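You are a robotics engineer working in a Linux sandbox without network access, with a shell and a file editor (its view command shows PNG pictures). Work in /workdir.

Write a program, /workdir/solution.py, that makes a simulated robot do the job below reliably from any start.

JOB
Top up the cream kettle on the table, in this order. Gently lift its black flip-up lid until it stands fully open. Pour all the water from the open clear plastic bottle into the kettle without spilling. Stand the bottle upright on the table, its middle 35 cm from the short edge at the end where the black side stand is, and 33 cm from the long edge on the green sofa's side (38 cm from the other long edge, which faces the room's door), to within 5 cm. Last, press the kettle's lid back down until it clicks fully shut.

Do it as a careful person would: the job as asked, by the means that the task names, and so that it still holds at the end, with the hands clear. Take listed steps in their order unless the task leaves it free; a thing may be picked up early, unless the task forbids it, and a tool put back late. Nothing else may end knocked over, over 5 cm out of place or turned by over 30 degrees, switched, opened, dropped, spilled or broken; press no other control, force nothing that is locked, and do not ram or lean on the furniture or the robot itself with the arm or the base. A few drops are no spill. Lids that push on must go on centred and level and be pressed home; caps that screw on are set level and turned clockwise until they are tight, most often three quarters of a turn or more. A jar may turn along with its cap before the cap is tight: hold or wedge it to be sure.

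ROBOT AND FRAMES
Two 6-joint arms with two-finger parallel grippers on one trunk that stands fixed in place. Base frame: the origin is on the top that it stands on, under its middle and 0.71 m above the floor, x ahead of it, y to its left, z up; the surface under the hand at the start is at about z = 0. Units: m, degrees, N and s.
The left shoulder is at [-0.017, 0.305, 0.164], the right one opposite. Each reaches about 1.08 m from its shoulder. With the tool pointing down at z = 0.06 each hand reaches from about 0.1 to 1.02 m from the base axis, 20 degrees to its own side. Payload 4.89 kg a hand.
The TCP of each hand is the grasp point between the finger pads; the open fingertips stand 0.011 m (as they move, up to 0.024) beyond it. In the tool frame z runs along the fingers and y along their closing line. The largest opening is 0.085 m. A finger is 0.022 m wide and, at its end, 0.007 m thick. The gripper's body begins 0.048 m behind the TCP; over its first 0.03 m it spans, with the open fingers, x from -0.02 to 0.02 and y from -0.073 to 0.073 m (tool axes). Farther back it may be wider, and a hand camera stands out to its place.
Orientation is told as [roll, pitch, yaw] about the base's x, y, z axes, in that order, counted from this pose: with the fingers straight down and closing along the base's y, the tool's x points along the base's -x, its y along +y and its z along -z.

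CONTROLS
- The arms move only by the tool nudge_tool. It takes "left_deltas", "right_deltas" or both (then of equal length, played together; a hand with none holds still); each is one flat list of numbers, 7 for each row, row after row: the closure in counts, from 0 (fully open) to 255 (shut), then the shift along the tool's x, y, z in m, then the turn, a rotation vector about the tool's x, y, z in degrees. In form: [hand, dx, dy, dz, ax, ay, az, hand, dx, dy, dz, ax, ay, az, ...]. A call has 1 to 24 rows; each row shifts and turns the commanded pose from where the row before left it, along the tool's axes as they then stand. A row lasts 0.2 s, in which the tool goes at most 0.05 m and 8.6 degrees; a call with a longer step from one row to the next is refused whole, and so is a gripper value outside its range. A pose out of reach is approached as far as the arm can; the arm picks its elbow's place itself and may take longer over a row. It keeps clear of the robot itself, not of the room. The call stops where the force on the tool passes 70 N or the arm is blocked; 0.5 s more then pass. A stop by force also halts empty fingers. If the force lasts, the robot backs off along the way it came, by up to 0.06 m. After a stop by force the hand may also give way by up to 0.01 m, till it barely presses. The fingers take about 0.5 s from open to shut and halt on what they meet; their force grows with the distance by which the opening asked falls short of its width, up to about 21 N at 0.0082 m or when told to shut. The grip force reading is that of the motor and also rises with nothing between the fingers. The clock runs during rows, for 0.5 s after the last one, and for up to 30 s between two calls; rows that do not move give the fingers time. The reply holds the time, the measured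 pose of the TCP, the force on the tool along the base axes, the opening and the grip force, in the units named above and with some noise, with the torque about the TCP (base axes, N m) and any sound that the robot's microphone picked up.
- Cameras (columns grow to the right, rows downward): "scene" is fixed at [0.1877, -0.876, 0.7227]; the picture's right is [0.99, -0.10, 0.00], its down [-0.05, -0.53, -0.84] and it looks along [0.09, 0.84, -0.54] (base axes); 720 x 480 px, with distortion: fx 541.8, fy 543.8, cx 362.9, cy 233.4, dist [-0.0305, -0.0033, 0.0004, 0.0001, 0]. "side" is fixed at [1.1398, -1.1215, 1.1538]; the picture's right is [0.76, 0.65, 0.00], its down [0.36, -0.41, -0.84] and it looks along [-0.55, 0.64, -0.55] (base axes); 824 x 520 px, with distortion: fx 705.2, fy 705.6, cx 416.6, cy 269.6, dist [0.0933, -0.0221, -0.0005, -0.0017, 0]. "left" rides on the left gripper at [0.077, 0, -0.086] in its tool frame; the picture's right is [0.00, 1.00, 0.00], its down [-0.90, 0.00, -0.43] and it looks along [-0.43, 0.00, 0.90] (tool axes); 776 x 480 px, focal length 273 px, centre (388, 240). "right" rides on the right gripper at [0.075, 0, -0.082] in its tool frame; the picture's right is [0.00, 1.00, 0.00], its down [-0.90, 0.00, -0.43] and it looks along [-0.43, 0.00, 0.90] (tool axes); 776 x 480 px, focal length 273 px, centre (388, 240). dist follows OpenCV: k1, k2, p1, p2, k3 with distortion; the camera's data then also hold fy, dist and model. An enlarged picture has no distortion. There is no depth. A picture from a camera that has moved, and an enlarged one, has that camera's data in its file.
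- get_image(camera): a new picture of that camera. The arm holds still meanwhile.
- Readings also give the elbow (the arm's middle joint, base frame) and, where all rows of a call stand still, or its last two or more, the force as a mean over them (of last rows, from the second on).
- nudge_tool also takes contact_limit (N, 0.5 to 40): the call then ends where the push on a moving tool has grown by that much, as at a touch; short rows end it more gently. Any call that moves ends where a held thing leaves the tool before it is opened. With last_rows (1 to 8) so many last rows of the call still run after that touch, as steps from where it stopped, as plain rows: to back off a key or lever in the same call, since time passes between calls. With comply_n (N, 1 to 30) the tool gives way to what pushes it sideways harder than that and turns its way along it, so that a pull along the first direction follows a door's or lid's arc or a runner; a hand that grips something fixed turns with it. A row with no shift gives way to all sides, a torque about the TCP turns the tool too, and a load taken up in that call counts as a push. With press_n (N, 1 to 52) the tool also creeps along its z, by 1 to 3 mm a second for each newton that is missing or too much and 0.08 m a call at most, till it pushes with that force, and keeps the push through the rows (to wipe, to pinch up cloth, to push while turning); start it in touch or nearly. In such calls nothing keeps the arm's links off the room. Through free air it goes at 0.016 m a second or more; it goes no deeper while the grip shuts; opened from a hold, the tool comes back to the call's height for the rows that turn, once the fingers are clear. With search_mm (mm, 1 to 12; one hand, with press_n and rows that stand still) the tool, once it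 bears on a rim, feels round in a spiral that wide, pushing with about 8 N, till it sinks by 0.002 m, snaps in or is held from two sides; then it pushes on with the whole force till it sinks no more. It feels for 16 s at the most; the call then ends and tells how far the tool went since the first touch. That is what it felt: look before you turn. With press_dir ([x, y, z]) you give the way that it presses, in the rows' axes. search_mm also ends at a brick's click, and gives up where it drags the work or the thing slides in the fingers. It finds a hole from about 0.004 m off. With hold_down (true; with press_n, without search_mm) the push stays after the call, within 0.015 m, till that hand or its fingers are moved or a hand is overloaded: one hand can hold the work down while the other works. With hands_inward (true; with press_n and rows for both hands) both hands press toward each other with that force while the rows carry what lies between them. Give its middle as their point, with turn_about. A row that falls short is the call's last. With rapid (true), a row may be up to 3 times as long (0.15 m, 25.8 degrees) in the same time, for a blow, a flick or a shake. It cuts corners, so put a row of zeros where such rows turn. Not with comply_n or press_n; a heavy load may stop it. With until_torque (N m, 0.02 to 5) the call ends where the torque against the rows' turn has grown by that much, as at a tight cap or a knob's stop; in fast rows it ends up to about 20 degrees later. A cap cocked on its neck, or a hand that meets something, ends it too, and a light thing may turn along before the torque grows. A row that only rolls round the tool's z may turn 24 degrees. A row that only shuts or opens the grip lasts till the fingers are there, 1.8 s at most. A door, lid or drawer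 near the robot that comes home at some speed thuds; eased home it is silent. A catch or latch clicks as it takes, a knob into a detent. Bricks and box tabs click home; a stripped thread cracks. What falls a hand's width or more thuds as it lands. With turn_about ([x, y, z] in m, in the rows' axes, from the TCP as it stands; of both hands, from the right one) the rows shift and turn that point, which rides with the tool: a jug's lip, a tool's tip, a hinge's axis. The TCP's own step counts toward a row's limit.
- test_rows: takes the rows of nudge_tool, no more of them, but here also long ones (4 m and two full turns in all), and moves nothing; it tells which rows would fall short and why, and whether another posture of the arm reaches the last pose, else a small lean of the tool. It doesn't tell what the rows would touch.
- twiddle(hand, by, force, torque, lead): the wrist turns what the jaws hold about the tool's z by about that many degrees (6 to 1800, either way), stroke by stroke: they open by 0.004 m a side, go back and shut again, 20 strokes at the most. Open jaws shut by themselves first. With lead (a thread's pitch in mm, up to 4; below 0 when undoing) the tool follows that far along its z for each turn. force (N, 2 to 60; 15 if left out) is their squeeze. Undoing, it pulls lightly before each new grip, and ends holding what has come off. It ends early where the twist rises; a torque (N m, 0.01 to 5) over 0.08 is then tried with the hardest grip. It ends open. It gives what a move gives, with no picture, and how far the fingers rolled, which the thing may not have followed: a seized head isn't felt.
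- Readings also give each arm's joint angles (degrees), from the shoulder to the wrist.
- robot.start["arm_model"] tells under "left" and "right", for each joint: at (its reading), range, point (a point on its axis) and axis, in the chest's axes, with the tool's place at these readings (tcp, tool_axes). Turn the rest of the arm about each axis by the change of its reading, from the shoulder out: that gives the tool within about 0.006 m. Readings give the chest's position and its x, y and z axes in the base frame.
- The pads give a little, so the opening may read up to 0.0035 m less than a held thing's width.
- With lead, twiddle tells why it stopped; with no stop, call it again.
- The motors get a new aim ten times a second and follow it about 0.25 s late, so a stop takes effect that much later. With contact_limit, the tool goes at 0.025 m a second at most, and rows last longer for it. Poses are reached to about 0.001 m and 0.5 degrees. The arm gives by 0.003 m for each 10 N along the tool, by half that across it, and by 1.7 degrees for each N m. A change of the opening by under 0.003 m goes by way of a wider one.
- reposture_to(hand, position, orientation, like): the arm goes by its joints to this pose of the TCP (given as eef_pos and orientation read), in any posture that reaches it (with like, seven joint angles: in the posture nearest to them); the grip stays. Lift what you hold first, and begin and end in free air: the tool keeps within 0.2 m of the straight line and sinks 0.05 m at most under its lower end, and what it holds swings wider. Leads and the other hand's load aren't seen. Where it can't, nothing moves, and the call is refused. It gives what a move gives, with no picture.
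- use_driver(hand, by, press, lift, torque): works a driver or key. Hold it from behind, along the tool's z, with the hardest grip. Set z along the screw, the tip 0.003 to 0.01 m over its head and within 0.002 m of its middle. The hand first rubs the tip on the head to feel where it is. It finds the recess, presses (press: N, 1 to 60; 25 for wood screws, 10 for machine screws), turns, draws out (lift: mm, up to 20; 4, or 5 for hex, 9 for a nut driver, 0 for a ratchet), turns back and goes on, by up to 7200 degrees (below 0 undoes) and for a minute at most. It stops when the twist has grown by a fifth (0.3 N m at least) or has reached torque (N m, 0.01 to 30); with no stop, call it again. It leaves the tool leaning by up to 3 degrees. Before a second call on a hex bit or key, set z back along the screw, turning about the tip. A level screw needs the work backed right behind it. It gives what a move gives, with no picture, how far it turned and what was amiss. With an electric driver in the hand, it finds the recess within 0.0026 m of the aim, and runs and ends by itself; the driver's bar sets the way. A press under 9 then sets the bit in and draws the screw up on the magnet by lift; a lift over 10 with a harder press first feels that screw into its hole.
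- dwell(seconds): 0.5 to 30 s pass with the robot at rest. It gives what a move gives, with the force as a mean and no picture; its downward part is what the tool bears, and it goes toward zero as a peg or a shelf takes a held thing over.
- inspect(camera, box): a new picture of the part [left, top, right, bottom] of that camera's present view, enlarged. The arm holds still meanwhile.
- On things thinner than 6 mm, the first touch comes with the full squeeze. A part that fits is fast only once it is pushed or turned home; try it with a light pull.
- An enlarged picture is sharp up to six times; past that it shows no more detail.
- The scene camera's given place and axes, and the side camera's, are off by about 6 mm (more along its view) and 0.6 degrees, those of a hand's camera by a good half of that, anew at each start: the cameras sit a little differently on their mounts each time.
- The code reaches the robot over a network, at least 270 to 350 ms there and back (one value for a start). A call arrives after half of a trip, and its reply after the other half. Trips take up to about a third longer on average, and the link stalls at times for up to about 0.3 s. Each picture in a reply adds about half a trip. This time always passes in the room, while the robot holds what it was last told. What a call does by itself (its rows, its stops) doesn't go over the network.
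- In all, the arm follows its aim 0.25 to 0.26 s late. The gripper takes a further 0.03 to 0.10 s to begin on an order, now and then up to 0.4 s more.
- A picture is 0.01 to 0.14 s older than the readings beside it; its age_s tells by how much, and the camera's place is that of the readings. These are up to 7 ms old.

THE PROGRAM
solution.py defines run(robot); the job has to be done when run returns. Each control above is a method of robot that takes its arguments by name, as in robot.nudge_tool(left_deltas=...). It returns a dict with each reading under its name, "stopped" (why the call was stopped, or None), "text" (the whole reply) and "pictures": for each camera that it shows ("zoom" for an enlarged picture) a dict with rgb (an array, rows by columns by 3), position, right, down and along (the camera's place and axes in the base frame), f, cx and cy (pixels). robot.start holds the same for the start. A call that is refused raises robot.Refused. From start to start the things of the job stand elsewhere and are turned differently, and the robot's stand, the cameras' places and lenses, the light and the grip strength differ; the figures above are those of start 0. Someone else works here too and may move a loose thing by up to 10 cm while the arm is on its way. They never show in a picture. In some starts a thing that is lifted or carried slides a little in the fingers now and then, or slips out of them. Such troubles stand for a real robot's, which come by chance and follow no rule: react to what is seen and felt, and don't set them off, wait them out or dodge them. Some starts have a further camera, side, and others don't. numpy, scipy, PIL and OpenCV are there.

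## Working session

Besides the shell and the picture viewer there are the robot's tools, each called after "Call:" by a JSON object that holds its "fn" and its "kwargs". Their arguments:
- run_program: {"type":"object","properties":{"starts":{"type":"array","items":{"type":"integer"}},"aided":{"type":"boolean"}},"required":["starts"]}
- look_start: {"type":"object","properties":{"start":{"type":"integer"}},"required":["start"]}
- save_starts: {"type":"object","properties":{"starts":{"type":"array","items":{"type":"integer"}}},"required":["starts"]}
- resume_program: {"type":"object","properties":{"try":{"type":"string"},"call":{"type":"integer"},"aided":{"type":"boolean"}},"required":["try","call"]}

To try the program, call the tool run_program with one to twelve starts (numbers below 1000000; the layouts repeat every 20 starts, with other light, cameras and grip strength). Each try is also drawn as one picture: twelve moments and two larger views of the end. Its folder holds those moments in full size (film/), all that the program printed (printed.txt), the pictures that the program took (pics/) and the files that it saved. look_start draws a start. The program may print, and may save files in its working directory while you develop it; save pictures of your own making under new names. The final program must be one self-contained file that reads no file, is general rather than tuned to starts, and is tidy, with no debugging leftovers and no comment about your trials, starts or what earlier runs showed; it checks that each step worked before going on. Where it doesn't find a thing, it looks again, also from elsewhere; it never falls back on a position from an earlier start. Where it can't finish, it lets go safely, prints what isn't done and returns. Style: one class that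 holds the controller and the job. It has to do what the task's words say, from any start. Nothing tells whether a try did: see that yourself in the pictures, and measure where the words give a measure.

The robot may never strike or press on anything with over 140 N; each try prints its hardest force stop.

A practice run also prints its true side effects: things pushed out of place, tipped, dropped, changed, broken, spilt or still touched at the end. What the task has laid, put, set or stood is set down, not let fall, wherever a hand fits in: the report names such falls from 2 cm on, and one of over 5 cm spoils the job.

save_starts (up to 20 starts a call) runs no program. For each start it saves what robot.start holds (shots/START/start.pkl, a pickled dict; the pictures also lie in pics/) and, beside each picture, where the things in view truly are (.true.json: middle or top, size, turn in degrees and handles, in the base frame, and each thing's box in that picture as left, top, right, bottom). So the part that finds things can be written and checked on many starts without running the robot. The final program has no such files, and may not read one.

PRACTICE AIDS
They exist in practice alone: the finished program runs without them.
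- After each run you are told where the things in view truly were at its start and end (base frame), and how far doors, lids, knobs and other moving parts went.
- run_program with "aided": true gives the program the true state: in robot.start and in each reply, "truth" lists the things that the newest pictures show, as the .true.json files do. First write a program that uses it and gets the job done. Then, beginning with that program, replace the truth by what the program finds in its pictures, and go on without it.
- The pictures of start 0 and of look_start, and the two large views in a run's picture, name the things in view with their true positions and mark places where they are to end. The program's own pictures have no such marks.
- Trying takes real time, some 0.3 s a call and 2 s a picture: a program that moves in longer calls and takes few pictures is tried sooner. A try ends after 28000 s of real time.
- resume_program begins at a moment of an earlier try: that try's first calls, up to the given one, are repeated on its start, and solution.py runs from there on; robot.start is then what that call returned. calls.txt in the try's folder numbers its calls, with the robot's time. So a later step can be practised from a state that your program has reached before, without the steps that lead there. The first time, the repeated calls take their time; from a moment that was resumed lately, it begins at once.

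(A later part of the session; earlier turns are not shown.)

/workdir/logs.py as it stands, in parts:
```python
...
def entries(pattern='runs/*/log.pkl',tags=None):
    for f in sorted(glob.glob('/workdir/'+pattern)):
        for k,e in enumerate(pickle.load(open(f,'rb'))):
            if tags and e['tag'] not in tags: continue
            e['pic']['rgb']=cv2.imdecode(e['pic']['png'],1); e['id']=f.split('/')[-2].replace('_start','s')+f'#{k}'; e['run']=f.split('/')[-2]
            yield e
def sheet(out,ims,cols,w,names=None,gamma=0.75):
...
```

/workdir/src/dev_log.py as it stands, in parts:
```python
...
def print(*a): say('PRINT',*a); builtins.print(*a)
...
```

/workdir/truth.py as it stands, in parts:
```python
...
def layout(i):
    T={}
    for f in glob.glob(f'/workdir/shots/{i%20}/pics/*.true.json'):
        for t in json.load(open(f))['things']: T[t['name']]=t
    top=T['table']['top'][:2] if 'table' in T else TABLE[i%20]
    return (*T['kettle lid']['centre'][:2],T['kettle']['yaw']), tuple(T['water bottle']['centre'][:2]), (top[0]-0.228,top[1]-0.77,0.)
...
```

```bash
cd /workdir && cat src/p5_job.py; cat fake0.txt | cut -c1-200
```

```text
    # ---- The lid

    def knob_pose(self, way, angle):
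        _, leans, roll = way
        return standing(*self.kettle) @ knob_grasp(angle, np.interp(angle, (0., LID_OPEN), leans), roll)

    def has_knob(self, hand):
        return abs(self.width(hand) - KNOB_WIDTH) < 0.0025

    def take_knob(self):
        """Pinches the lid's knob, looking at it again at each stage of the approach; gives the way that it took."""
        for way in self.plan_lid()[:3]:
            hand = way[0]
            self.fold(OTHER[hand])
            if self.travel(hand, inverse(hand, self.knob_pose(way, self.lid) @ shift(z=-0.09))):
                break
        else:
            raise RuntimeError('neither hand has a free way to the lid')
        for back, opening, leeway in ((0.035, FULL_OPENING, 0.02), (0., 0.05, 0.008)):
            expected = self.knob_pose(way, self.lid)
            seen = self.see_kettle(hand)
            change = (self.knob_pose(way, self.lid) - expected)[:3]
            require(seen and np.linalg.norm(change[:, 3]) < leeway and np.linalg.norm(change[:, :3]) < 0.25,
                    'the knob is not where it was')
            self.opening[hand] = opening
            self.move(hand, self.knob_pose(way, self.lid) @ shift(z=-back), step=0.012)
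        self.move(hand, self.aim[hand])
        self.grip(hand, KNOB_WIDTH - 0.0035)
        require(self.has_knob(hand), 'the fingers missed the knob')
        return way

    def swing_lid(self, way, angles):
        """Leads the pinched knob through these angles, giving way to what pushes across its arc."""
        hand, give, at = way[0], np.zeros(3), self.lid
        for angle in angles:
            path = self.knob_pose(way, np.linspace(at, angle, 8)[1:])
            stopped = self.glide(hand, shift(*give) @ path, step=0.004, turn=3., touching=True)
            require(not stopped and self.has_knob(hand), 'the knob left the fingers')
            at, self.lid = angle, float(np.clip(angle, 0., LID_OPEN))
            force = np.array(self.state[hand + '_force'])
            require(np.linalg.norm(force) < 25., 'the lid does not follow')
            along = unit((self.knob_pose(way, angle + 1.) - path[-1])[:3, 3])
            give = np.clip(give + 0.0002 * (force - (force @ along) * along), -0.006, 0.006)

    def open_lid(self):
        """Lifts the lid by its knob up to its stop, and sees that it stays there."""
        way = self.take_knob()
        self.swing_lid(way, [angle for angle in (8., 22., 36., 50., 64., 76., LID_OPEN + 2.) if angle > self.lid])
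        self.back_off(way[0], 0.07)
        require(self.see_kettle(way[0]) and self.lid == LID_OPEN, 'the lid does not stand open')
        self.opened = True

    def shut_lid(self):
        """Leads the lid down by its knob, presses it home with the fingertips, and sees that it stays shut."""
        way = self.take_knob()
        hand, self.clicked = way[0], False
        self.swing_lid(way, [angle for angle in (68., 54., 40., 26., 12., 4., -1.) if angle < self.lid])
        self.grip(hand, 0.05)
        pinch = self.knob_pose(way, 0.)
        self.move(hand, shift(z=0.03) @ pinch, step=0.012)
        self.grip(hand, 0.)
        touched = self.glide(hand, shift(z=0.008) @ pinch, step=0.001, contact_limit=8.)
        home = touched and self.pose(hand)[2, 3] - pinch[2, 3] < 0.018
        self.move(hand, shift(z=0.09) @ pinch, step=0.015)
        self.grip(hand, FULL_OPENING)
        require((self.clicked or home) and self.see_kettle(hand) and self.lid == 0., 'the lid did not click shut')
        self.shut = True

    # ---- The bottle

    def take_bottle(self, hand, slope):
        """Comes down before the bottle, grips it and lifts it, looking at it again at each stage of the approach."""
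        grasp = bottle_grasp(slope)
        self.fold(OTHER[hand])
        for _, heading in self.plan_stand(hand, self.bottle, grasp)[:4]:
            above = shift(z=np.linspace(0., 0.16, 9)) @ standing(*self.bottle, heading) @ grasp @ shift(z=-0.12)
            if self.travel(hand, inverse(hand, self.free_part(hand, above, 0.6 * MARGIN)[-1])):
                break
        else:
            raise RuntimeError(f'the {hand} hand has no free way to the bottle')
        for back, step in ((0.12, 0.02), (0.06, 0.012), (0., 0.012)):
            expected = self.bottle
            require(self.see_bottle(hand) and np.linalg.norm(self.bottle - expected) < 0.012, 'the bottle is not where it was')
            self.move(hand, standing(*self.bottle, heading) @ grasp @ shift(z=-back), step=step)
        self.move(hand, self.aim[hand])
        self.tare -= self.weight(hand)
        self.grip(hand, 2 * BOTTLE_RADIUS + 0.008)
        require(abs(self.grip(hand, 0.) - GRIPPED_WIDTH) < 0.008, 'the fingers missed the bottle')
        self.load[hand], self.taken_from, self.bottle = np.linalg.inv(grasp), self.bottle, None
        self.move(hand, shift(z=CARRY_HEIGHT) @ self.aim[hand], step=0.008)
        require(self.see_load(hand), 'the bottle did not come up with the hand')

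    def fetch_bottle(self, choose):
        """Takes the bottle with the hand and slope that choose gives for its place; gives that hand.

        If there is none, the bottle is first moved to a spare place for which there is one.
        """
        if not choose(self.bottle):
            places = [place for place in self.spare_places() if choose(place) and self.choose_grasp([self.bottle, place])]
            require(places, 'neither hand can take the bottle where it has to go')
            hand, slope = self.choose_grasp([self.bottle, places[0]])
            self.take_bottle(hand, slope)
            self.stand_bottle(hand, places)
        way = choose(self.bottle)
        require(way, 'neither hand can take the bottle')
        self.take_bottle(*way)
        return way[0]

    def lead(self, hand, poses, **pace):
        """Leads the held bottle through these poses, allowing for how it sits in the fingers now."""
        require(self.see_load(hand), 'the bottle has slipped')
        tool = poses @ np.linalg.inv(self.load[hand])
        require(self.judge(hand, tool, load=self.load[hand], opening=2 * BOTTLE_RADIUS)[1] > 0.,
                'the bottle has slid so that its way is no longer free')
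        self.move(hand, tool, **pace)

    def carry(self, hand, poses, watcher=None):
        """Carries the upright bottle through these poses, with a look at it, and at the kettle if watched, every so often."""
        for leg in np.array_split(poses, len(poses) // 22 + 1):
            if watcher:
                self.watch_kettle(watcher)
            self.lead(hand, leg, step=0.022, turn=5.)

    def stand_bottle(self, hand, places):
        """Carries the held bottle to the first of these places that it has a way to, sets it down and sees it stand."""
        poses = (standing(*place, heading) for place in places
                 for _, heading in self.plan_stand(hand, place, np.linalg.inv(self.load[hand]))[:3])
        for pose in poses:
            path = self.plan_carry(hand, pose)
            if path is not None:
                break
        else:
            raise RuntimeError('there is no free way to set the bottle down')
        self.carry(hand, path)
        self.lead(hand, shift(z=[CARRY_HEIGHT, 0.014]) @ pose, step=0.006, turn=3.)
        below = shift(z=-0.02) @ pose @ np.linalg.inv(self.load[hand])
        require(self.glide(hand, below, step=0.0012, contact_limit=2.5), 'the bottle did not meet the table')
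        self.release(hand)
        require(self.see_bottle(hand), 'the bottle is not seen to stand where it was set down')

    def release(self, hand):
        """Eases the fingers off the bottle and draws them away."""
        self.bottle, self.load[hand] = (self.pose(hand) @ self.load[hand])[:2, 3], None
        self.grip(hand, 2 * BOTTLE_RADIUS + 0.006)
        self.back_off(hand, 0.12)

    def pour(self, hand):
        """Empties the held bottle into the kettle while the other hand's camera watches, and brings it upright again."""
        watcher = OTHER[hand]
        for _, poses in self.plan_pour(hand, np.linalg.inv(self.load[hand]))[:4]:
            path = self.plan_carry(hand, poses[0])
            if path is not None:
                break
        else:
            raise RuntimeError('there is no free way to pour')
        postures = inverse(hand, np.concatenate([path[::6], poses[::15], poses[-1:]]) @ np.linalg.inv(self.load[hand]))
        self.travel(watcher, self.viewpoints(watcher, (*self.kettle[:2], RIM_HEIGHT), postures))
        self.carry(hand, path, watcher)
        require(self.watch_kettle(watcher) or self.watch_kettle(hand), 'the kettle is not seen under the bottle')
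        self.full_weight, tilt = max(self.full_weight, self.weight(hand)), 0
        try:
            for further in (30, DRY_TILT, 75, 85, 95, 105, LAST_TILT):
                if tilt == DRY_TILT:
                    self.watch_kettle(watcher)
                turn = 3. if tilt < DRY_TILT else 1.2
                self.lead(hand, poses[tilt:further + 1], step=0.005 * turn, turn=turn)
                tilt = further
                weight = self.weight(hand) if tilt > DRY_TILT else None
            for _ in range(4):
                before, weight = weight, self.weight(hand)
                if weight > before - 0.15:
                    break
            self.see_load(hand)
        finally:
            self.move(hand, poses[tilt::-1] @ np.linalg.inv(self.load[hand]), step=0.02, turn=4.)
        require(self.weight(hand) < max(self.full_weight - 0.4, 0.5), 'the bottle has not become lighter')
        self.poured = True
        self.fold(watcher)

    def empty_bottle(self):
        """Takes the bottle, pours it out and stands it down, at its goal if the same hand can reach that."""
        pours = {(hand, slope): ways[0][0] for hand in OTHER for slope in GRASP_SLOPES
                 if (ways := self.plan_pour(hand, bottle_grasp(slope)))}
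        hand = self.fetch_bottle(lambda place: self.choose_grasp([place, self.goal()], pours) or self.choose_grasp([place], pours))
        self.pour(hand)
        self.stand_bottle(hand, [self.goal(), *self.spare_places(), self.taken_from])

    def place_bottle(self):
        self.stand_bottle(self.fetch_bottle(lambda place: self.choose_grasp([place, self.goal()])), [self.goal()])

    # ---- The job

    def clear_hands(self):
        """Takes both arms out of the way and has a last look at the bottle."""
        for hand in OTHER:
            self.fold(hand)
        self.find_bottle()
        for hand in OTHER:
            self.fold(hand)
        self.cleared = True

    def let_go(self):
        """Sets down the bottle if a hand still holds it, and takes the fingers off whatever they are at."""
        for hand in OTHER:
            if self.load[hand] is not None and self.see_load(hand):
                self.fold(OTHER[hand])
                self.stand_bottle(hand, [self.goal()] * self.poured + [self.taken_from, *self.spare_places()])
            elif self.load[hand] is not None:
                self.release(hand)
            elif self.opening[hand] < FULL_OPENING or self.clearance(hand, [self.joints(hand)])[0] < 2 * MARGIN:
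                self.back_off(hand, 0.08)

    def recover(self):
        """After a setback: lets go and finds the things anew."""
        self.let_go()
        if self.table is not None:
            self.find_kettle()
            self.find_bottle()

    def steps_left(self):
        """The steps that are not done, in their order, as words and method."""
        placed = self.poured and self.bottle is not None and np.linalg.norm(self.bottle - self.goal()) < 0.025
        steps = [(self.table is not None, 'find the things', self.survey),
                 (self.poured or self.opened and self.lid == LID_OPEN, 'open the lid', self.open_lid),
                 (self.poured, 'pour the water', self.empty_bottle),
                 (placed, 'stand the bottle at its place', self.place_bottle),
                 (self.shut, 'press the lid shut', self.shut_lid),
                 (self.shut and placed and self.cleared, 'take the hands away', self.clear_hands)]
        return [step[1:] for step in steps if not step[0]]

    def attempt(self, action):
        """Runs an action; tells whether it went through without a setback."""
        try:
            action()
        except (RuntimeError, self.robot.Refused) as trouble:
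            print(f'Setback: {trouble}.')
            self.setbacks, self.cleared = self.setbacks + 1, False
            return False
        return True

    def run(self):
        """Does the first step that is left, again and again; after a setback it first recovers."""
        calm = True
        for _ in range(30):
            if self.setbacks > 8 or calm and not self.steps_left():
                break
            calm = self.attempt(self.steps_left()[0][1] if calm else self.recover)
        if self.steps_left():
            self.attempt(self.let_go)
            print('Not done: ' + '; '.join(words for words, _ in self.steps_left()) + '.')
        else:
            print('Done: the water is in the kettle, the bottle stands at its place and the lid is shut.')


def run(robot):
    KettleJob(robot).run()
0 [  0.31    0.53  113.707] [0.281 0.099] [-0.08 -0.55] lnoview rows 636 gap 21 5s ok 0 
1 [   0.226    0.181 -131.745] [ 0.409 -0.278] [-0.08 -0.6 ] r rows 655 gap 16 7s ok 0 
2 [   0.174    0.205 -146.91 ] [ 0.422 -0.216] [-0.13 -0.8 ] r rows 651 gap 17 5s ok 0 
3 [ 0.153  0.147 29.578] [ 0.26  -0.413] [-0.13 -0.85] r rows 658 gap 15 6s ok 0 
4 [   0.249    0.555 -150.899] [ 0.424 -0.142] [-0.13 -0.55]  rows 18 gap 1000 1s Not done: open the lid; pour the water; stand the bottle at  9 ['Setback: neither hand has a free way to the lid.']
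5 [ 0.137  0.269 54.853] [ 0.355 -0.413] [-0.08 -0.85]  rows 156 gap 8 2s Not done: open the lid; pour the water; stand the bottle at  9 ['Setback: neither hand has a free way to the lid.']
6 [  0.24    0.029 -45.181] [ 0.596 -0.164] [-0.08 -0.7 ] r rows 657 gap 20 12s ok 0 
7 [  0.384   0.331 -98.925] [0.326 0.007] [-0.13 -0.65] r rows 706 gap 17 6s ok 0 
8 [  0.416  -0.052 103.878] [ 0.508 -0.334] [-0.13 -0.75] r rows 649 gap 20 5s ok 0 
9 [ 0.22   0.324 99.912] [0.509 0.128] [-0.08 -0.55]  rows 18 gap 1000 1s Not done: open the lid; pour the water; stand the bottle at  9 ['Setback: neither hand has a free way to the lid.']
10 [  0.219   0.343 117.12 ] [ 0.338 -0.242] [-0.13 -0.75]  rows 88 gap 22 2s Not done: open the lid; pour the water; stand the bottle at  9 ['Setback: neither hand has a free way to the lid.']
11 [  0.452   0.186 -47.162] [ 0.444 -0.149] [-0.08 -0.7 ] rrrrrrrrr rows 1057 gap 54 703s Not done: pour the water; stand the bottle at its place; pre 9 ['Setback: there is no free way to pour.']
12 [   0.451   -0.183 -115.455] [ 0.392 -0.465] [-0.08 -0.8 ] rnoview rows 658 gap 21 40s ok 0 
13 [  0.369   0.453 -85.879] [0.255 0.143] [-0.13 -0.55] lnoview rows 672 gap 15 14s ok 0 
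14 [  0.246   0.336 129.643] [ 0.485 -0.106] [-0.08 -0.6 ]  rows 89 gap 9 2s Not done: open the lid; pour the water; stand the bottle at  9 ['Setback: neither hand has a free way to the lid.']
15 [   0.356    0.064 -163.858] [ 0.413 -0.357] [-0.13 -0.65] r rows 637 gap 19 6s ok 0 
16 [  0.271  -0.142 -54.691] [ 0.479 -0.469] [-0.08 -0.7 ] r rows 656 gap 20 16s ok 0 
17 [  0.378  -0.141 -88.545] [ 0.473 -0.388] [-0.08 -0.65] rnoview rows 642 gap 20 22s ok 0 
18 [   0.321   -0.076 -150.219] [ 0.54  -0.248] [-0.13 -0.75] r rows 628 gap 20 10s ok 0 
19 [  0.37    0.234 -24.134] [ 0.421 -0.107] [-0.08 -0.65] rrrrrrrrr rows 1082 gap 45 411s Not done: pour the water; stand the bottle at its place; pre 9 ['Setback: there is no free way to pour.']
20 [ 0.363  0.128 50.464] [ 0.367 -0.279] [-0.08 -0.65] r rows 637 gap 18 8s ok 0 
21 [   0.332    0.34  -147.925] [0.482 0.11 ] [-0.08 -0.6 ] rrrrrrrrr rows 1072 gap 32 379s Not done: pour the water; stand the bottle at its place; pre 9 ['Setback: there is no free way to pour.']
22 [ 0.088  0.094 38.687] [ 0.246 -0.291] [-0.13 -0.75] r rows 636 gap 16 9s ok 0 
23 [  0.371  -0.008 -30.52 ] [ 0.392 -0.548] [-0.08 -0.8 ] rnoview rows 627 gap 21 29s ok 0 
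24 [0.262 0.106 2.304] [ 0.461 -0.245] [-0.08 -0.75] rrrrrrrrr rows 1073 gap 54 457s Not done: pour the water; stand the bottle at its place; pre 9 ['Setback: there is no free way to pour.']
25 [ 0.112 -0.06  96.058] [ 0.523 -0.303] [-0.13 -0.7 ] r rows 634 gap 17 7s ok 0 
26 [ 0.141 -0.04  18.142] [ 0.501 -0.311] [-0.13 -0.7 ] r rows 643 gap 18 10s ok 0 
27 [  0.23   -0.075 -63.507] [ 0.578 -0.035] [-0.08 -0.65] r rows 643 gap 18 11s ok 0 
28 [  0.256   0.187 -61.439] [ 0.492 -0.172] [-0.13 -0.8 ] r rows 681 gap 17 12s ok 0 
29 [  0.247  -0.028 -84.527] [ 0.271 -0.62 ] [-0.13 -0.85] r rows 700 gap 21 40s ok 0 
30 [ 0.27  -0.243 33.337] [ 0.53  -0.146] [-0.08 -0.8 ] rnoview rows 678 gap 16 18s ok 0 
31 [  0.269  -0.236 -77.451] [ 0.377 -0.57 ] [-0.08 -0.8 ] l rows 476 gap 21 34s Not done: stand the bottle at its place; press the lid shut; 9 ['Setback: neither hand can take the bottle where it has
32 [  0.361   0.135 -65.852] [ 0.404 -0.129] [-0.13 -0.65] rrrrrrrrr rows 1080 gap 54 469s Not done: pour the water; stand the bottle at its place; pre 9 ['Setback: there is no free way to pour.']
33 [  0.269   0.363 -88.47 ] [ 0.418 -0.3  ] [-0.13 -0.7 ] r rows 729 gap 16 6s ok 0 
34 [  0.424   0.32  147.939] [ 0.317 -0.386] [-0.08 -0.8 ] r rows 673 gap 21 27s ok 0 
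35 [  0.28    0.33  160.857] [ 0.311 -0.53 ] [-0.08 -0.75]  rows 89 gap 20 2s Not done: open the lid; pour the water; stand the bottle at  9 ['Setback: neither hand has a free way to the lid.']
36 [  0.259   0.254 -34.781] [ 0.499 -0.324] [-0.08 -0.8 ] lrrrrrrrr rows 1121 gap 30 399s Not done: pour the water; stand the bottle at its place; pre 9 ['Setback: there is no free way to pour.']
37 [  0.368  -0.231 -78.261] [ 0.506 -0.597] [-0.08 -0.85] r rows 651 gap 19 26s ok 0 
38 [ 0.207  0.247 48.461] [ 0.578 -0.46 ] [-0.08 -0.7 ]  rows 18 gap 1000 2s Not done: open the lid; pour the water; stand the bottle at  9 ['Setback: neither hand has a free way to the lid.']
39 [ 0.449  0.363 95.268] [ 0.491 -0.224] [-0.08 -0.55] rrrrrrrrr rows 1084 gap 32 371s Not done: pour the water; stand the bottle at its place; pre 9 ['Setback: there is no free way to pour.']
40 [   0.363    0.484 -158.525] [0.501 0.081] [-0.08 -0.6 ] lnoview rows 625 gap 9 5s ok 0 
41 [  0.389   0.028 117.716] [ 0.552 -0.155] [-0.08 -0.55] r rows 635 gap 19 8s ok 0 
42 [ 0.274  0.432 71.052] [0.31  0.108] [-0.08 -0.6 ]  rows 18 gap 1000 2s Not done: open the lid; pour the water; stand the bottle at  9 ['Setback: neither hand has a free way to the lid.']
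43 [  0.217   0.03  163.913] [ 0.515 -0.391] [-0.13 -0.75] r rows 642 gap 21 9s ok 0 
44 [  0.171  -0.019 174.104] [ 0.437 -0.168] [-0.13 -0.65] r rows 654 gap 21 10s ok 0 
45 [  0.255   0.323 112.209] [ 0.393 -0.04 ] [-0.13 -0.65]  rows 18 gap 1000 2s Not done: open the lid; pour the water; stand the bottle at  9 ['Setback: neither hand has a free way to the lid.']
46 [ 0.147  0.119 43.866] [ 0.579 -0.288] [-0.08 -0.55] r rows 645 gap 21 8s ok 0 
47 [   0.384    0.188 -142.659] [ 0.589 -0.22 ] [-0.08 -0.6 ] r rows 655 gap 21 8s ok 0 
48 [ 0.329  0.069 70.017] [ 0.489 -0.098] [-0.08 -0.75] r rows 638 gap 20 7s ok 0 
49 [ 0.328 -0.007 44.532] [ 0.49  -0.523] [-0.08 -0.75] r rows 653 gap 13 8s ok 0 
50 [  0.362   0.24  170.442] [ 0.306 -0.057] [-0.13 -0.6 ] r rows 654 gap 14 19s ok 0 
51 [  0.227   0.108 -99.857] [ 0.532 -0.222] [-0.08 -0.55] l rows 666 gap 16 17s ok 0 
52 [  0.205   0.237 142.564] [ 0.432 -0.571] [-0.08 -0.85]  rows 90 gap 14 3s Not done: open the lid; pour the water; stand the bottle at  9 ['Setback: neither hand has a free way to the lid.']
```

```bash
cd /workdir && cat logs.py vis.py fake.py truth.py build.sh; ps aux | grep python | head; python3 -c "
import truth
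for i in range(20): print(i, truth.layout(i))
"
```

```text
import pickle, glob, cv2, numpy as np
def entries(pattern='runs/*/log.pkl',tags=None):
    for f in sorted(glob.glob('/workdir/'+pattern)):
        for k,e in enumerate(pickle.load(open(f,'rb'))):
            if tags and e['tag'] not in tags: continue
            e['pic']['rgb']=cv2.imdecode(e['pic']['png'],1); e['id']=f.split('/')[-2].replace('_start','s')+f'#{k}'; e['run']=f.split('/')[-2]
            yield e
def sheet(out,ims,cols,w,names=None,gamma=0.75):
    h=int(w*ims[0].shape[0]/ims[0].shape[1]); R=[]
    for i,im in enumerate(ims):
        k=min(w/im.shape[1],h/im.shape[0]); im=cv2.resize(im[:,:,::-1],None,fx=k,fy=k,interpolation=cv2.INTER_AREA if k<1 else cv2.INTER_CUBIC)
        im=(255*(im/255.)**gamma).astype(np.uint8); c=np.zeros((h,w,3),np.uint8); c[:im.shape[0],:im.shape[1]]=im[:h,:w]
        if names: cv2.putText(c,names[i],(4,14),0,0.45,(0,255,255),1)
        R.append(c)
    while len(R)%cols: R.append(np.zeros((h,w,3),np.uint8))
    cv2.imwrite('/workdir/v/'+out,np.vstack([np.hstack(R[i:i+cols]) for i in range(0,len(R),cols)]))
import numpy as np, cv2, pickle, sys, time
from logs import *
exec(open('/workdir/src/p1_geom.py').read()); exec(open('/workdir/src/p2_vision.py').read())
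def tool(state,hand):
    pose = shift(*state[hand + '_eef_pos']); pose[:3, :3] = Rotation.from_euler('xyz', state[hand + '_orientation'], degrees=True).as_matrix(); return pose @ HAND_DOWN
def draw(view,parts,box=None,zoom=2,gamma=0.7,pad=25):
    O=[]
    for shape,pose in parts:
        p,n,w=outline(view,shape,pose[None]); uv=project(view,p)[0]; ok=(w[0]>0)&(p[0,:,2]>0.02)
        hid=cv2.remap(view['screen'],uv[None],None,cv2.INTER_NEAREST)[0]<=p[0,:,2]
        O+=[(u,m,h) for u,m,h in zip(uv[ok],unit(n[0,ok,:2]),hid[ok])]
    H,W=view['rgb'].shape[:2]
    if box is None:
        U=np.array([o[0] for o in O]); U=U[(U[:,0]>0)&(U[:,0]<W)&(U[:,1]>0)&(U[:,1]<H)]
        if not len(U): U=np.array([[0,0],[W,H]])
        c=(U.min(0)+U.max(0))/2; r=(U.max(0)-U.min(0)).max()/2+pad; box=(c[0]-r,c[1]-r,c[0]+r,c[1]+r)
        zoom=zoom/(2*r) if zoom>20 else zoom
    M=np.array([[zoom,0,-zoom*box[0]],[0,zoom,-zoom*box[1]]],float)
    im=cv2.warpAffine(view['rgb'],M,(int(round(zoom*(box[2]-box[0]))),int(round(zoom*(box[3]-box[1])))),flags=cv2.INTER_CUBIC)
    im=(255*(im/255.)**gamma).astype(np.uint8)
    for u,m,h in O:
        u=(u-box[:2])*zoom
        if np.abs(u).max()>1e4: continue
        t=np.array([-m[1],m[0]])*2
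        cv2.line(im,tuple(((u-t)*16).astype(int).tolist()),tuple(((u+t)*16).astype(int).tolist()),(255,0,255) if h else (0,255,0),1,cv2.LINE_AA,4)
    return im
import os
def kettle_truth(T):
    L=T['kettle lid']; yaw=T['kettle']['yaw']
    return np.array([*(np.array(L['pivot'][:2])-0.061*np.array([np.cos(np.radians(yaw)),np.sin(np.radians(yaw))])),yaw]),max(L['now'],0.)
CAL=pickle.load(open('/workdir/cal.pkl','rb')) if os.path.exists('/workdir/cal.pkl') else {}
def views(pattern='runs/*/log.pkl',tags=None):
    for e in entries(pattern):
        key=e['run'],e['cam']
        if e['tag']=='start' and e['cam'] in OTHER and key not in CAL:
            CAL[key]=mount_error(prepared(e['pic']),tool(e['state'],e['cam'])); pickle.dump(CAL,open('/workdir/cal.pkl','wb'))
        if tags and e['tag'] not in tags: continue
        v=prepared(e['pic'])
        if e['cam'] in OTHER: v['position']=v['position']+CAL[key]@v['axes']
        for h in OTHER:
            c,r,p=arm_balls(h,np.delete(e['state'][h+'_joint angles'],2),e['state'][h+'_width'],None); hide(v,c[0],r)
        e['v']=v; yield e
RUNS=sorted(f.split('/')[-2] for f in glob.glob('/workdir/runs/*/log.pkl') if f.split('/')[-2]>='004')
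from truth import layout
# kinematic stand-in for the robot with perfect perception: tests planning on random layouts
import sys,time,types,io,contextlib,numpy as np
from truth import *
exec(''.join(open(f'/workdir/src/{n}.py').read() for n in('p1_geom','p2_vision','p3_class','p4_look','p5_job')))
np.set_printoptions(precision=3,suppress=True,linewidth=200)
STARTS=[{k:v for k,v in start(i).items() if k!='pictures'} for i in range(20)]
class Fake(KettleJob):
    def __init__(s,st,K,B,T):
        super().__init__(types.SimpleNamespace(start={**st,'pictures':{}},Refused=KeyError)); s.K,s.B,s.Tb=np.array(K),np.array(B),np.array(T); s.rows=0; s.trouble=[]; s.takes=0; s.worst=1; s.info=[]
    def nudge(s,hand,rows,**o):
        P=s.pose(hand); poses=[]; stopped=None
        for r in rows:
            D=shift(*r[:3]); D[:3,:3]=Rotation.from_rotvec(r[3:],degrees=True).as_matrix(); P=P@D; poses.append(P)
            if 'contact_limit' in o and (s.load[hand] is not None and (P@s.load[hand])[2,3]<0 or s.load[hand] is None and P[2,3]<.2505): stopped='touch'; break
        lo,hi=JOINT_LOW.copy(),JOINT_HIGH.copy(); JOINT_LOW[:]-=3; JOINT_HIGH[:]+=3
        Q=inverse(hand,np.array(poses)); JOINT_LOW[:],JOINT_HIGH[:]=lo,hi
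        if np.isnan(Q).any(): s.trouble.append('IK'); raise ValueError('ik')
        s.rows+=len(rows); st=s.state=dict(s.state); st[hand+'_eef_pos']=P[:3,3]; st[hand+'_orientation']=Rotation.from_matrix((P@HAND_DOWN)[:3,:3]).as_euler('xyz',degrees=True)
        st[hand+'_joint angles']=np.insert(Q[-1],2,0); st[hand+'_force']=np.zeros(3); st['stopped']=stopped
        w=s.opening[hand]; st[hand+'_width']=.024 if 0<w<.03 else .059 if w==0 and P[2,3]<.2 or s.load[hand] is not None else w
        if s.table is not None and s.opening[hand] in(FULL_OPENING,0.) and 'contact_limit' not in o:
            g=s.clearance(hand,Q,load=s.load[hand],touch=('lid','kettle','bottle') if s.load[hand] is None else (),opening=st[hand+'_width']).min(); s.worst=min(s.worst,g)
        return bool(stopped)
    def weight(s,h): return 1.2 if not s.full_weight else 0.1
    def survey(s):
        for h in OTHER: s.turn_wrist(h,32.,0.)
        s.table,s.kettle,s.bottle=s.Tb,s.K,s.B
    def see_kettle(s,h,reach=0): return True
    def watch_kettle(s,h): return True
    def see_bottle(s,h,reach=0): return True
    def see_load(s,h): return True
    def take_bottle(s,h,sl): s.takes+=1; s.info.append(h[0]); return super().take_bottle(h,sl)
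    def viewpoints(s,*a):
        v=super().viewpoints(*a)
        if not len(v): s.info.append('noview')
        return v
def random_layout(seed):
    rng=np.random.default_rng(seed)
    while True:
        T=np.array([rng.choice([-.08,-.08,-.13]),rng.choice(np.arange(-.85,-.54,.05)),0.])
        K=np.array([*(T[:2]+[rng.uniform(.2,.55),rng.uniform(.5,1.12)]),rng.uniform(-180,180)]); B=T[:2]+[rng.uniform(.36,.68),rng.uniform(.22,.72)]
        st=STARTS[rng.integers(20)]; j=Fake(st,K,B,T); j.table,j.kettle,j.bottle=T,K,B
        if np.linalg.norm(K[:2]-B)<.22 or np.linalg.norm(K[:2]-j.goal())<.2 or np.linalg.norm(B-j.goal())<.08: continue
        ob=j.obstacles(); ok=True
        for h in OTHER:
            c,r,p=arm_balls(h,j.joints(h),.085)
            ok&=min((cylinder_distance(c,*cy)-r).min() for n in('kettle','bottle') for cy in ob[n])>.01
        if ok and np.hypot(K[0]+.02,K[1])>.14: return st,K,B,T
if __name__=='__main__':
    for seed in eval(sys.argv[1]):
        st,K,B,T=random_layout(seed); j=Fake(st,K,B,T); t=time.time(); f=io.StringIO()
        with contextlib.redirect_stdout(f):
            try: j.run()
            except ValueError as e: print('CRASH',e)
        L=f.getvalue().splitlines()
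        print(seed,K,B,T[:2],''.join(j.info),'rows',j.rows,'gap',round(j.worst*1e3),f'{time.time()-t:.0f}s',L[-1][:60] if not L[-1].startswith('Done') else 'ok',len(L)-1,sorted(set(L[:-1])) or '',flush=True)
import pickle, json, glob, numpy as np
TABLE={0:(0.148,0.02),11:(0.148,0.07),13:(0.098,-0.03),18:(0.148,0.02)}
def layout(i):
    T={}
    for f in glob.glob(f'/workdir/shots/{i%20}/pics/*.true.json'):
        for t in json.load(open(f))['things']: T[t['name']]=t
    top=T['table']['top'][:2] if 'table' in T else TABLE[i%20]
    return (*T['kettle lid']['centre'][:2],T['kettle']['yaw']), tuple(T['water bottle']['centre'][:2]), (top[0]-0.228,top[1]-0.77,0.)
def start(i): return pickle.load(open(f'/workdir/shots/{i}/start.pkl','rb'))
#!/bin/sh
cd /workdir; cat src/p1_geom.py src/p2_vision.py src/p3_class.py src/p4_look.py src/p5_job.py $@ > solution.py
agent     4049  0.0  0.0   4320  2616 ?        S    22:40   0:00 grep python
0 ((0.173, 0.017, -58.0), (0.421, -0.324), (-0.08000000000000002, -0.75, 0.0))
1 ((0.255, -0.073, 42.0), (0.512, -0.226), (-0.13, -0.75, 0.0))
2 ((0.118, 0.125, 23.0), (0.383, -0.026), (-0.08000000000000002, -0.55, 0.0))
3 ((0.184, -0.188, 69.0), (0.393, -0.289), (-0.07900000000000001, -0.75, 0.0))
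4 ((0.199, -0.016, 27.0), (0.434, 0.018), (-0.08000000000000002, -0.55, 0.0))
5 ((0.224, -0.122, 124.0), (0.576, -0.37), (-0.08000000000000002, -0.75, 0.0))
6 ((0.191, -0.161, 20.0), (0.562, -0.136), (-0.07900000000000001, -0.8, 0.0))
7 ((0.175, -0.157, 95.0), (0.435, -0.074), (-0.08000000000000002, -0.75, 0.0))
8 ((0.26, -0.175, -176.0), (0.457, -0.457), (-0.07900000000000001, -0.8, 0.0))
9 ((0.226, -0.046, -24.0), (0.493, -0.141), (-0.07900000000000001, -0.8, 0.0))
10 ((0.224, 0.05, 55.0), (0.475, -0.174), (-0.08000000000000002, -0.7, 0.0))
11 ((0.204, 0.031, -26.0), (0.499, -0.125), (-0.08000000000000002, -0.7, 0.0))
12 ((0.255, 0.259, -74.0), (0.506, -0.598), (-0.08000000000000002, -0.85, 0.0))
13 ((0.149, -0.01, -144.0), (0.526, -0.409), (-0.13, -0.8, 0.0))
14 ((0.44, 0.066, 97.0), (0.519, -0.288), (-0.07900000000000001, -0.8, 0.0))
15 ((0.2, -0.173, 175.0), (0.443, -0.082), (-0.08000000000000002, -0.7, 0.0))
16 ((0.318, -0.058, -143.0), (0.301, -0.334), (-0.08000000000000002, -0.75, 0.0))
17 ((0.254, -0.032, -100.0), (0.574, -0.089), (-0.07900000000000001, -0.75, 0.0))
18 ((0.305, -0.032, -135.0), (0.599, -0.204), (-0.08000000000000002, -0.75, 0.0))
19 ((0.272, -0.09, 61.0), (0.371, -0.38), (-0.08000000000000002, -0.75, 0.0))
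```

```bash
cd /workdir && cat runs/009_start40/trace.txt | cut -c1-160 | head -230
```

```text
STEP survey 0.0 1
  pic 0 scene survey
  pic 1 right survey
    mount_error [-0.002  -0.0005  0.0109]
  pic 2 left survey
    mount_error [-0.002  -0.0019 -0.0006]
  pic 3 side survey
  3.3 l 9  [0.2599, -0.0113, 0.5672] [-0.9, -0.7, 0.4] 0.0848 
  6.0 r 9  [0.3096, -0.5628, 0.5106] [-0.6, -0.4, 0.2] 0.0851 
  pic 4 scene survey
  pic 5 right survey
  pic 6 left survey
  pic 7 side survey
    fit_table [-0.0755 -0.744   0.2   ] 0.47
    fit_kettle [  0.1731   0.032  301.125    0.5   ] 0.36
    fit_bottle [ 0.4228 -0.3219] 0.22
  34.5 l 15  [0.3893, -0.0109, 0.5299] [-0.9, 0.1, 1.0] 0.0848 
  38.4 r 15  [0.4376, -0.5628, 0.4736] [0.4, 0.0, 0.1] 0.0851 
  pic 8 scene survey
  pic 9 right survey
  pic 10 left survey
  pic 11 side survey
    fit_table [-0.079 -0.744  0.1  ] 0.45
    fit_kettle [  0.1731   0.0315 300.       0.    ] 0.35
    fit_bottle [ 0.4204 -0.3125] 0.2
  74.5 l 14  [0.4916, -0.0106, 0.5531] [0.2, -0.3, 0.3] 0.0848 
  78.2 r 14  [0.5412, -0.5618, 0.496] [0.7, 0.5, 0.1] 0.0851 
  pic 12 scene survey
  pic 13 right survey
  pic 14 left survey
  pic 15 side survey
    fit_table [-0.08  -0.746  0.1  ] 0.47
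    fit_kettle [  0.1726   0.032  300.       0.    ] 0.34
    fit_bottle [ 0.4205 -0.3126] 0.19
  114.2 l 14  [0.3876, -0.0117, 0.5308] [0.3, 0.5, -0.1] 0.0848 
  117.9 r 14  [0.4393, -0.5623, 0.4735] [0.9, 0.0, -0.4] 0.0851 
  pic 16 scene survey
  pic 17 right survey
  pic 18 left survey
  pic 19 side survey
    fit_table [-0.079  -0.7525 -0.05  ] 0.5
    fit_kettle [  0.175    0.0333 300.       0.    ] 0.35
    fit_bottle [ 0.4238 -0.312 ] 0.22
  148.7 l 14  [0.3251, -0.0113, 0.5391] [-0.8, -0.9, 0.7] 0.0848 
  152.4 r 14  [0.3758, -0.563, 0.4829] [-0.1, 0.3, -0.3] 0.0851 
  pic 20 scene survey
  pic 21 right survey
  pic 22 left survey
  pic 23 side survey
    fit_table [-0.077 -0.744  0.1  ] 0.48
    fit_kettle [  0.1736   0.0318 300.375    0.    ] 0.35
    fit_bottle [ 0.4231 -0.3219] 0.28
STEP open_lid 152.4 139
    find_route 19
  181.3 r 10  [0.3021, -0.4474, 0.6605] [-0.8, 0.0, -0.2] 0.0851 
    find_route 46
  184.6 l 12  [0.1659, 0.0433, 0.3266] [0.3, -0.6, 0.8] 0.0848 
  pic 24 left sight_kettle
    fit_kettle [  0.1716   0.0205 301.875    0.    ] 0.48
  188.9 l 8  [0.1648, 0.0319, 0.2721] [-0.9, 0.4, 0.1] 0.0848 
  pic 25 left sight_kettle
    fit_kettle [  0.1715   0.0196 302.625    0.    ] 0.49
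  192.7 l 6  [0.1641, 0.0311, 0.2369] [0.0, 0.8, 0.5] 0.0503 
  194.3 l 4  [0.164, 0.031, 0.2371] [0.2, 0.4, -0.3] 0.0503 
  196.1 l 3  [0.1639, 0.0309, 0.2372] [-1.1, 0.0, 0.9] 0.0241 
  198.2 l 6  [0.1669, 0.0269, 0.2477] [-1.2, 1.8, 1.1] 0.0241 
  200.7 l 8  [0.173, 0.0168, 0.2633] [-0.2, 0.1, 0.2] 0.0241 
  203.3 l 9  [0.1813, 0.0038, 0.2762] [0.4, -1.9, -1.8] 0.0241 
  206.0 l 9  [0.1912, -0.0119, 0.285] [0.7, 1.9, 1.7] 0.0241 
  208.7 l 9  [0.202, -0.0281, 0.2892] [-3.3, -1.8, 0.9] 0.0241 
  211.2 l 8  [0.2111, -0.0434, 0.2894] [1.1, 1.0, -0.4] 0.0241 
  213.2 l 6  [0.2173, -0.0517, 0.288] [-3.6, 3.2, 3.2] 0.0241 
  215.9 l 3  [0.2166, -0.0512, 0.2879] [0.2, 0.1, 0.3] 0.0851 
  218.4 l 8  [0.2438, -0.0946, 0.3371] [0.6, -0.7, 0.0] 0.0851 
  pic 26 left sight_kettle
    fit_kettle [  0.1721   0.0206 302.25    81.5   ] 0.45
STEP empty_bottle 218.4 143
    choose_grasp [array([ 0.4231, -0.3219]), array([ 0.2524, -0.3934])] ('right', 12.0)
    choose_grasp [array([ 0.4231, -0.3219]), array([ 0.2524, -0.3934])] ('right', 12.0)
    find_route 35
  230.4 l 17  [0.0627, 0.1776, 0.6619] [1.0, 0.2, -0.5] 0.0851 
    find_route 50
  235.0 r 18  [0.5429, -0.322, 0.2665] [-0.3, 0.2, 0.0] 0.0851 
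  pic 27 right see_bottle
    fit_bottle [ 0.4234 -0.3224] 0.43
  239.2 r 12  [0.5447, -0.3227, 0.1049] [0.3, 0.5, 0.1] 0.0851 
  pic 28 right see_bottle
    fit_bottle [ 0.4221 -0.3232] 0.47
  242.8 r 9  [0.484, -0.3234, 0.0934] [-0.4, -0.3, 0.6] 0.0851 
  pic 29 right see_bottle
    fit_bottle [ 0.4216 -0.3237] 0.48
  246.5 r 9  [0.424, -0.3238, 0.0809] [-0.1, -0.1, 0.1] 0.0851 
  248.2 r 4  [0.4239, -0.3238, 0.0808] [0.0, -0.3, 0.2] 0.0851 
    weight 0.21
  252.2 r 3  [0.4245, -0.3237, 0.08] [1.1, -0.3, 0.6] 0.0721 
  253.9 r 3  [0.4248, -0.3237, 0.0802] [0.5, 0.1, 1.0] 0.0605 
  256.4 r 8  [0.4243, -0.3247, 0.1158] [-0.1, 0.7, -0.3] 0.0605 
  pic 30 right see_load
    fit_load [-78.   -0.   22.1] 12.1 0.48
    find_route 72
    find_route 28
  267.9 l 10  [0.1195, 0.0546, 0.4964] [-0.3, 0.3, -0.6] 0.0851 
  pic 31 left sight_kettle
    fit_kettle [  0.1724   0.0204 301.875   83.    ] 0.37
  pic 32 right see_load
    fit_load [-78.   -0.   22.1] 12.1 0.48
  274.0 r 11  [0.3809, -0.1617, 0.124] [0.5, 0.4, -1.9] 0.0605 
  pic 33 left sight_kettle
    fit_kettle [  0.1725   0.0206 301.875   81.    ] 0.38
  pic 34 right see_load
    fit_load [-78.   -0.   21.8] 12.1 0.48
  280.3 r 12  [0.3505, 0.0141, 0.1345] [0.0, 0.1, -1.6] 0.0605 
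  pic 35 left sight_kettle
    fit_kettle [  0.1725   0.0199 303.      80.5   ] 0.38
  pic 36 right see_load
    fit_load [-78.2  -0.   21.8] 12.1 0.48
  286.6 r 11  [0.2619, 0.1544, 0.1439] [-0.5, 0.0, -1.5] 0.0605 
  pic 37 left sight_kettle
    fit_kettle [  0.1725   0.0199 303.      82.    ] 0.37
  pic 38 right see_load
    fit_load [-78.2  -0.   21.7] 12.3 0.46
  292.5 r 10  [0.1361, 0.1712, 0.1977] [0.7, 0.0, -1.5] 0.0605 
  pic 39 left sight_kettle
    fit_kettle [  0.1728   0.021  301.125   82.    ] 0.36
    weight 1.28
  pic 40 right see_load
    fit_load [-78.   -0.   21.8] 12.1 0.47
  301.2 r 14  [0.1362, 0.1678, 0.1974] [0.2, -0.3, -2.5] 0.0605 
  pic 41 right see_load
    fit_load [-78.4  -0.   22. ] 12.3 0.47
  305.7 r 12  [0.1397, 0.1581, 0.2122] [0.6, 0.1, -1.8] 0.0605 
  pic 42 left sight_kettle
    fit_kettle [  0.1721   0.0214 301.875   82.    ] 0.33
  pic 43 right see_load
    fit_load [-77.9  -0.   22.4] 12.4 0.43
  313.5 r 20  [0.1361, 0.1702, 0.2269] [-0.7, -0.4, -1.7] 0.0605 
    weight 1.13
  pic 44 right see_load
    fit_load [-77.7  -0.   22. ] 12.3 0.33
  320.3 r 12  [0.1358, 0.1725, 0.2374] [-0.2, 0.0, -0.7] 0.0605 
    weight 1.27
  pic 45 right see_load
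    fit_load [-76.9  -0.   19.5] 11.5 0.31
  327.2 r 13  [0.1353, 0.1703, 0.2525] [-0.1, 0.0, -2.2] 0.0605 
    weight 1.02
  pic 46 right see_load
    fit_load [-77.1  -0.   21. ] 11.9 0.34
  334.1 r 12  [0.1376, 0.1631, 0.2687] [0.1, -0.4, -0.7] 0.0605 
    weight 0.25
  pic 47 right see_load
    fit_load [-77.4  -0.   22.1] 12.4 0.37
  342.4 r 18  [0.1434, 0.1423, 0.2977] [0.3, 0.6, -0.8] 0.0605 
    weight -0.1
    weight 0.07
  pic 48 right see_load
    fit_load [-76.8  -0.   20.5] 11.9 0.42
  352.8 r 19  [0.1374, 0.1641, 0.2154] [0.0, -0.7, -0.4] 0.0605 
  357.4 r 19  [0.1349, 0.1705, 0.1963] [0.2, -0.2, -0.4] 0.0605 
    weight 0.05
    find_route 27
  362.7 l 10  [0.0284, 0.1781, 0.6619] [0.4, 0.5, -0.6] 0.0851 
    find_route 78
  pic 49 right see_load
    fit_load [-77.8  -0.   21.9] 12.0 0.47
  373.0 r 12  [0.281, 0.1131, 0.2063] [-0.9, -0.1, -0.7] 0.0605 
  pic 50 right see_load
    fit_load [-78.2  -0.   22.2] 12.3 0.47
  377.2 r 12  [0.3229, -0.0661, 0.1794] [0.0, -0.2, -0.6] 0.0605 
  pic 51 right see_load
    fit_load [-78.   -0.   23.1] 12.8 0.44
  381.6 r 12  [0.2904, -0.2396, 0.1477] [-0.4, -0.2, 0.2] 0.0605 
  pic 52 right see_load
    fit_load [-78.1  -0.   22.4] 12.4 0.45
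  386.0 r 12  [0.2584, -0.3939, 0.1161] [-0.2, 0.3, -1.1] 0.0605 
  pic 53 right see_load
    fit_load [-78.4  -0.   22.6] 12.4 0.47
  389.5 r 7  [0.2568, -0.3935, 0.096] [1.0, -1.3, 0.2] 0.0605 
  393.5 r 18 stopped in row 16 (right hand): the force on the tool changed by as much as was asked; the commanded pose now lies on the row's line, as far along 
  395.2 r 3  [0.2576, -0.3934, 0.0806] [-0.5, 0.4, -0.3] 0.0701 
  396.8 r 3  [0.2576, -0.3934, 0.0806] [0.1, 0.9, -0.4] 0.0851 
  400.3 r 12  [0.3753, -0.3935, 0.1061] [0.5, -0.4, -0.6] 0.0851 
  pic 54 right see_bottle
    fit_bottle [ 0.255  -0.3924] 0.48
STEP shut_lid 400.3 184
    find_route 46
  405.2 r 15  [0.251, -0.1041, 0.3512] [0.4, 0.1, -0.3] 0.0851 
  pic 55 right sight_kettle
    fit_kettle [  0.1741   0.0186 302.625   80.5   ] 0.42
  409.3 r 8  [0.2329, -0.0726, 0.3116] [0.0, -0.1, -0.1] 0.0851 
  pic 56 right sight_kettle
    fit_kettle [  0.1735   0.0193 302.625   80.5   ] 0.41
  412.9 r 6  [0.2188, -0.0513, 0.2861] [0.1, -0.2, 0.3] 0.0501 
  414.5 r 4  [0.2189, -0.0519, 0.2868] [-0.2, 0.8, 0.1] 0.0501 
  416.2 r 3  [0.2184, -0.0523, 0.2866] [-1.0, -1.3, 0.3] 0.0241 
  418.9 r 9  [0.208, -0.0352, 0.2882] [-1.7, -1.7, -3.5] 0.0241 
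  421.5 r 9  [0.1971, -0.019, 0.2855] [-1.8, -2.3, 0.3] 0.0241 
  424.1 r 9  [0.1863, -0.0029, 0.2778] [0.1, -0.5, 0.4] 0.0241 
  426.9 r 9  [0.1773, 0.0111, 0.266] [-0.6, -5.1, -0.7] 0.0241 
  429.5 r 9  [0.17, 0.0214, 0.2512] [0.6, -1.0, 0.3] 0.0241 
  431.6 r 6  [0.1669, 0.026, 0.2411] [0.6, -2.3, -1.0] 0.0241 
  433.5 r 5  [0.1661, 0.0277, 0.238] [1.3, -5.3, 9.3] 0.0241 ['heard: click']
  435.6 r 3  [0.166, 0.0277, 0.2379] [-0.3, 0.6, -0.8] 0.05 
  437.6 r 6  [0.1656, 0.0307, 0.2631] [-0.6, -0.2, 0.5] 0.05 
  439.7 r 3  [0.1656, 0.0307, 0.263] [-0.2, 1.0, 0.1] 0.0 
  444.7 r 22 stopped in row 20 (right hand): the force on the tool changed by as much as was asked; the commanded pose now lies on the row's line, as far along 
  447.3 r 9  [0.1665, 0.0299, 0.3275] [-0.4, 0.4, -0.4] 0.0 
  449.4 r 3  [0.1665, 0.03, 0.3274] [0.0, -0.9, -0.6] 0.0854 
  pic 57 right sight_kettle
    fit_kettle [  0.1741   0.0173 304.5      1.5   ] 0.44
STEP clear_hands 449.4 188
    find_route 36
  455.0 r 16  [0.0456, -0.1747, 0.6614] [0.1, 0.0, 0.2] 0.0854 
  pic 58 right see_bottle
    fit_bottle [ 0.2607 -0.3964] 0.42
PRINT Done: the water is in the kettle, the bottle stands at its place and the lid is shut.
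END 455.0 188 goal [ 0.2524 -0.3934]
```

```bash
cd /workdir && pkill -f "fake.py range" ; export OMP_NUM_THREADS=1; cat > t17.py <<'E'
from logs import *
E=list(entries('runs/009_start40/log.pkl'))
sheet('s40.png',[e['pic']['rgb'] for e in E[:8]],2,800,[e['id']+e['cam'] for e in E[:8]])
E=list(entries('runs/009_start46/log.pkl'))
ix=[15,19,21,23,24]
sheet('s46.png',[E[i]['pic']['rgb'] for i in ix],2,776,[E[i]['id']+E[i]['cam'] for i in ix])
E
python3 t17.py; grep -h "fit_bottle" -m1 runs/00[89]*/trace.txt; grep -h "fit_kettle" -m1 runs/00[89]*/trace.txt;  grep -h "fit_table" -m1 runs/00[89]*/trace.txt
```

```text
    fit_bottle [ 0.3909 -0.2889] 0.5
    fit_bottle [ 0.4573 -0.456 ] 0.49
    fit_bottle [ 0.4228 -0.3219] 0.22
    fit_bottle [ 0.513  -0.2264] 0.47
    fit_bottle [ 0.3819 -0.0269] 0.45
    fit_bottle [0.4321 0.0189] 0.44
    fit_bottle [ 0.5793 -0.3721] 0.47
    fit_bottle [ 0.5641 -0.1386] 0.42
    fit_bottle [ 0.4361 -0.0744] 0.38
    fit_bottle [ 0.49   -0.1402] 0.45
    fit_bottle [ 0.4766 -0.1724] 0.45
    fit_bottle [ 0.5008 -0.1255] 0.41
    fit_bottle [ 0.5039 -0.5961] 0.3
    fit_bottle [ 0.5245 -0.4031] 0.42
    fit_kettle [ 0.1818 -0.1916 68.625   0.    ] 0.47
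    fit_kettle [  0.263   -0.1736 184.5      0.    ] 0.52
    fit_kettle [  0.1731   0.032  301.125    0.5   ] 0.36
    fit_kettle [ 0.2531 -0.0771 41.625   0.5   ] 0.52
    fit_kettle [ 0.1145  0.1231 22.875   0.    ] 0.46
    fit_kettle [ 0.1955 -0.0174 26.625   0.    ] 0.42
    fit_kettle [  0.2298  -0.1269 123.375    1.    ] 0.54
    fit_kettle [ 0.1886 -0.1645 19.125   0.    ] 0.5
    fit_kettle [ 0.1766 -0.1596 94.875  -1.    ] 0.52
    fit_kettle [  0.2216  -0.0442 336.       0.5   ] 0.55
    fit_kettle [ 0.2221  0.0485 54.75    0.    ] 0.49
    fit_kettle [  0.202    0.0304 334.5      0.    ] 0.41
    fit_kettle [  0.254    0.2636 286.125    0.    ] 0.45
    fit_kettle [  0.1535  -0.004  215.25     0.    ] 0.45
    fit_table [-0.083 -0.747 -0.05 ] 0.45
    fit_table [-0.08  -0.796  0.   ] 0.52
    fit_table [-0.0755 -0.744   0.2   ] 0.47
    fit_table [-0.1285 -0.7505  0.15  ] 0.53
    fit_table [-0.0815 -0.5525  0.    ] 0.44
    fit_table [-0.074  -0.5465  0.6   ] 0.38
    fit_table [-0.0765 -0.7515 -0.05  ] 0.53
    fit_table [-0.08   -0.8015  0.    ] 0.51
    fit_table [-0.079 -0.747  0.   ] 0.45
    fit_table [-0.0825 -0.7975  0.1   ] 0.56
    fit_table [-0.0775 -0.6905  0.15  ] 0.48
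    fit_table [-0.077 -0.701  0.4  ] 0.43
    fit_table [-0.084 -0.845 -0.1  ] 0.48
    fit_table [-0.1275 -0.79   -0.05  ] 0.47
```

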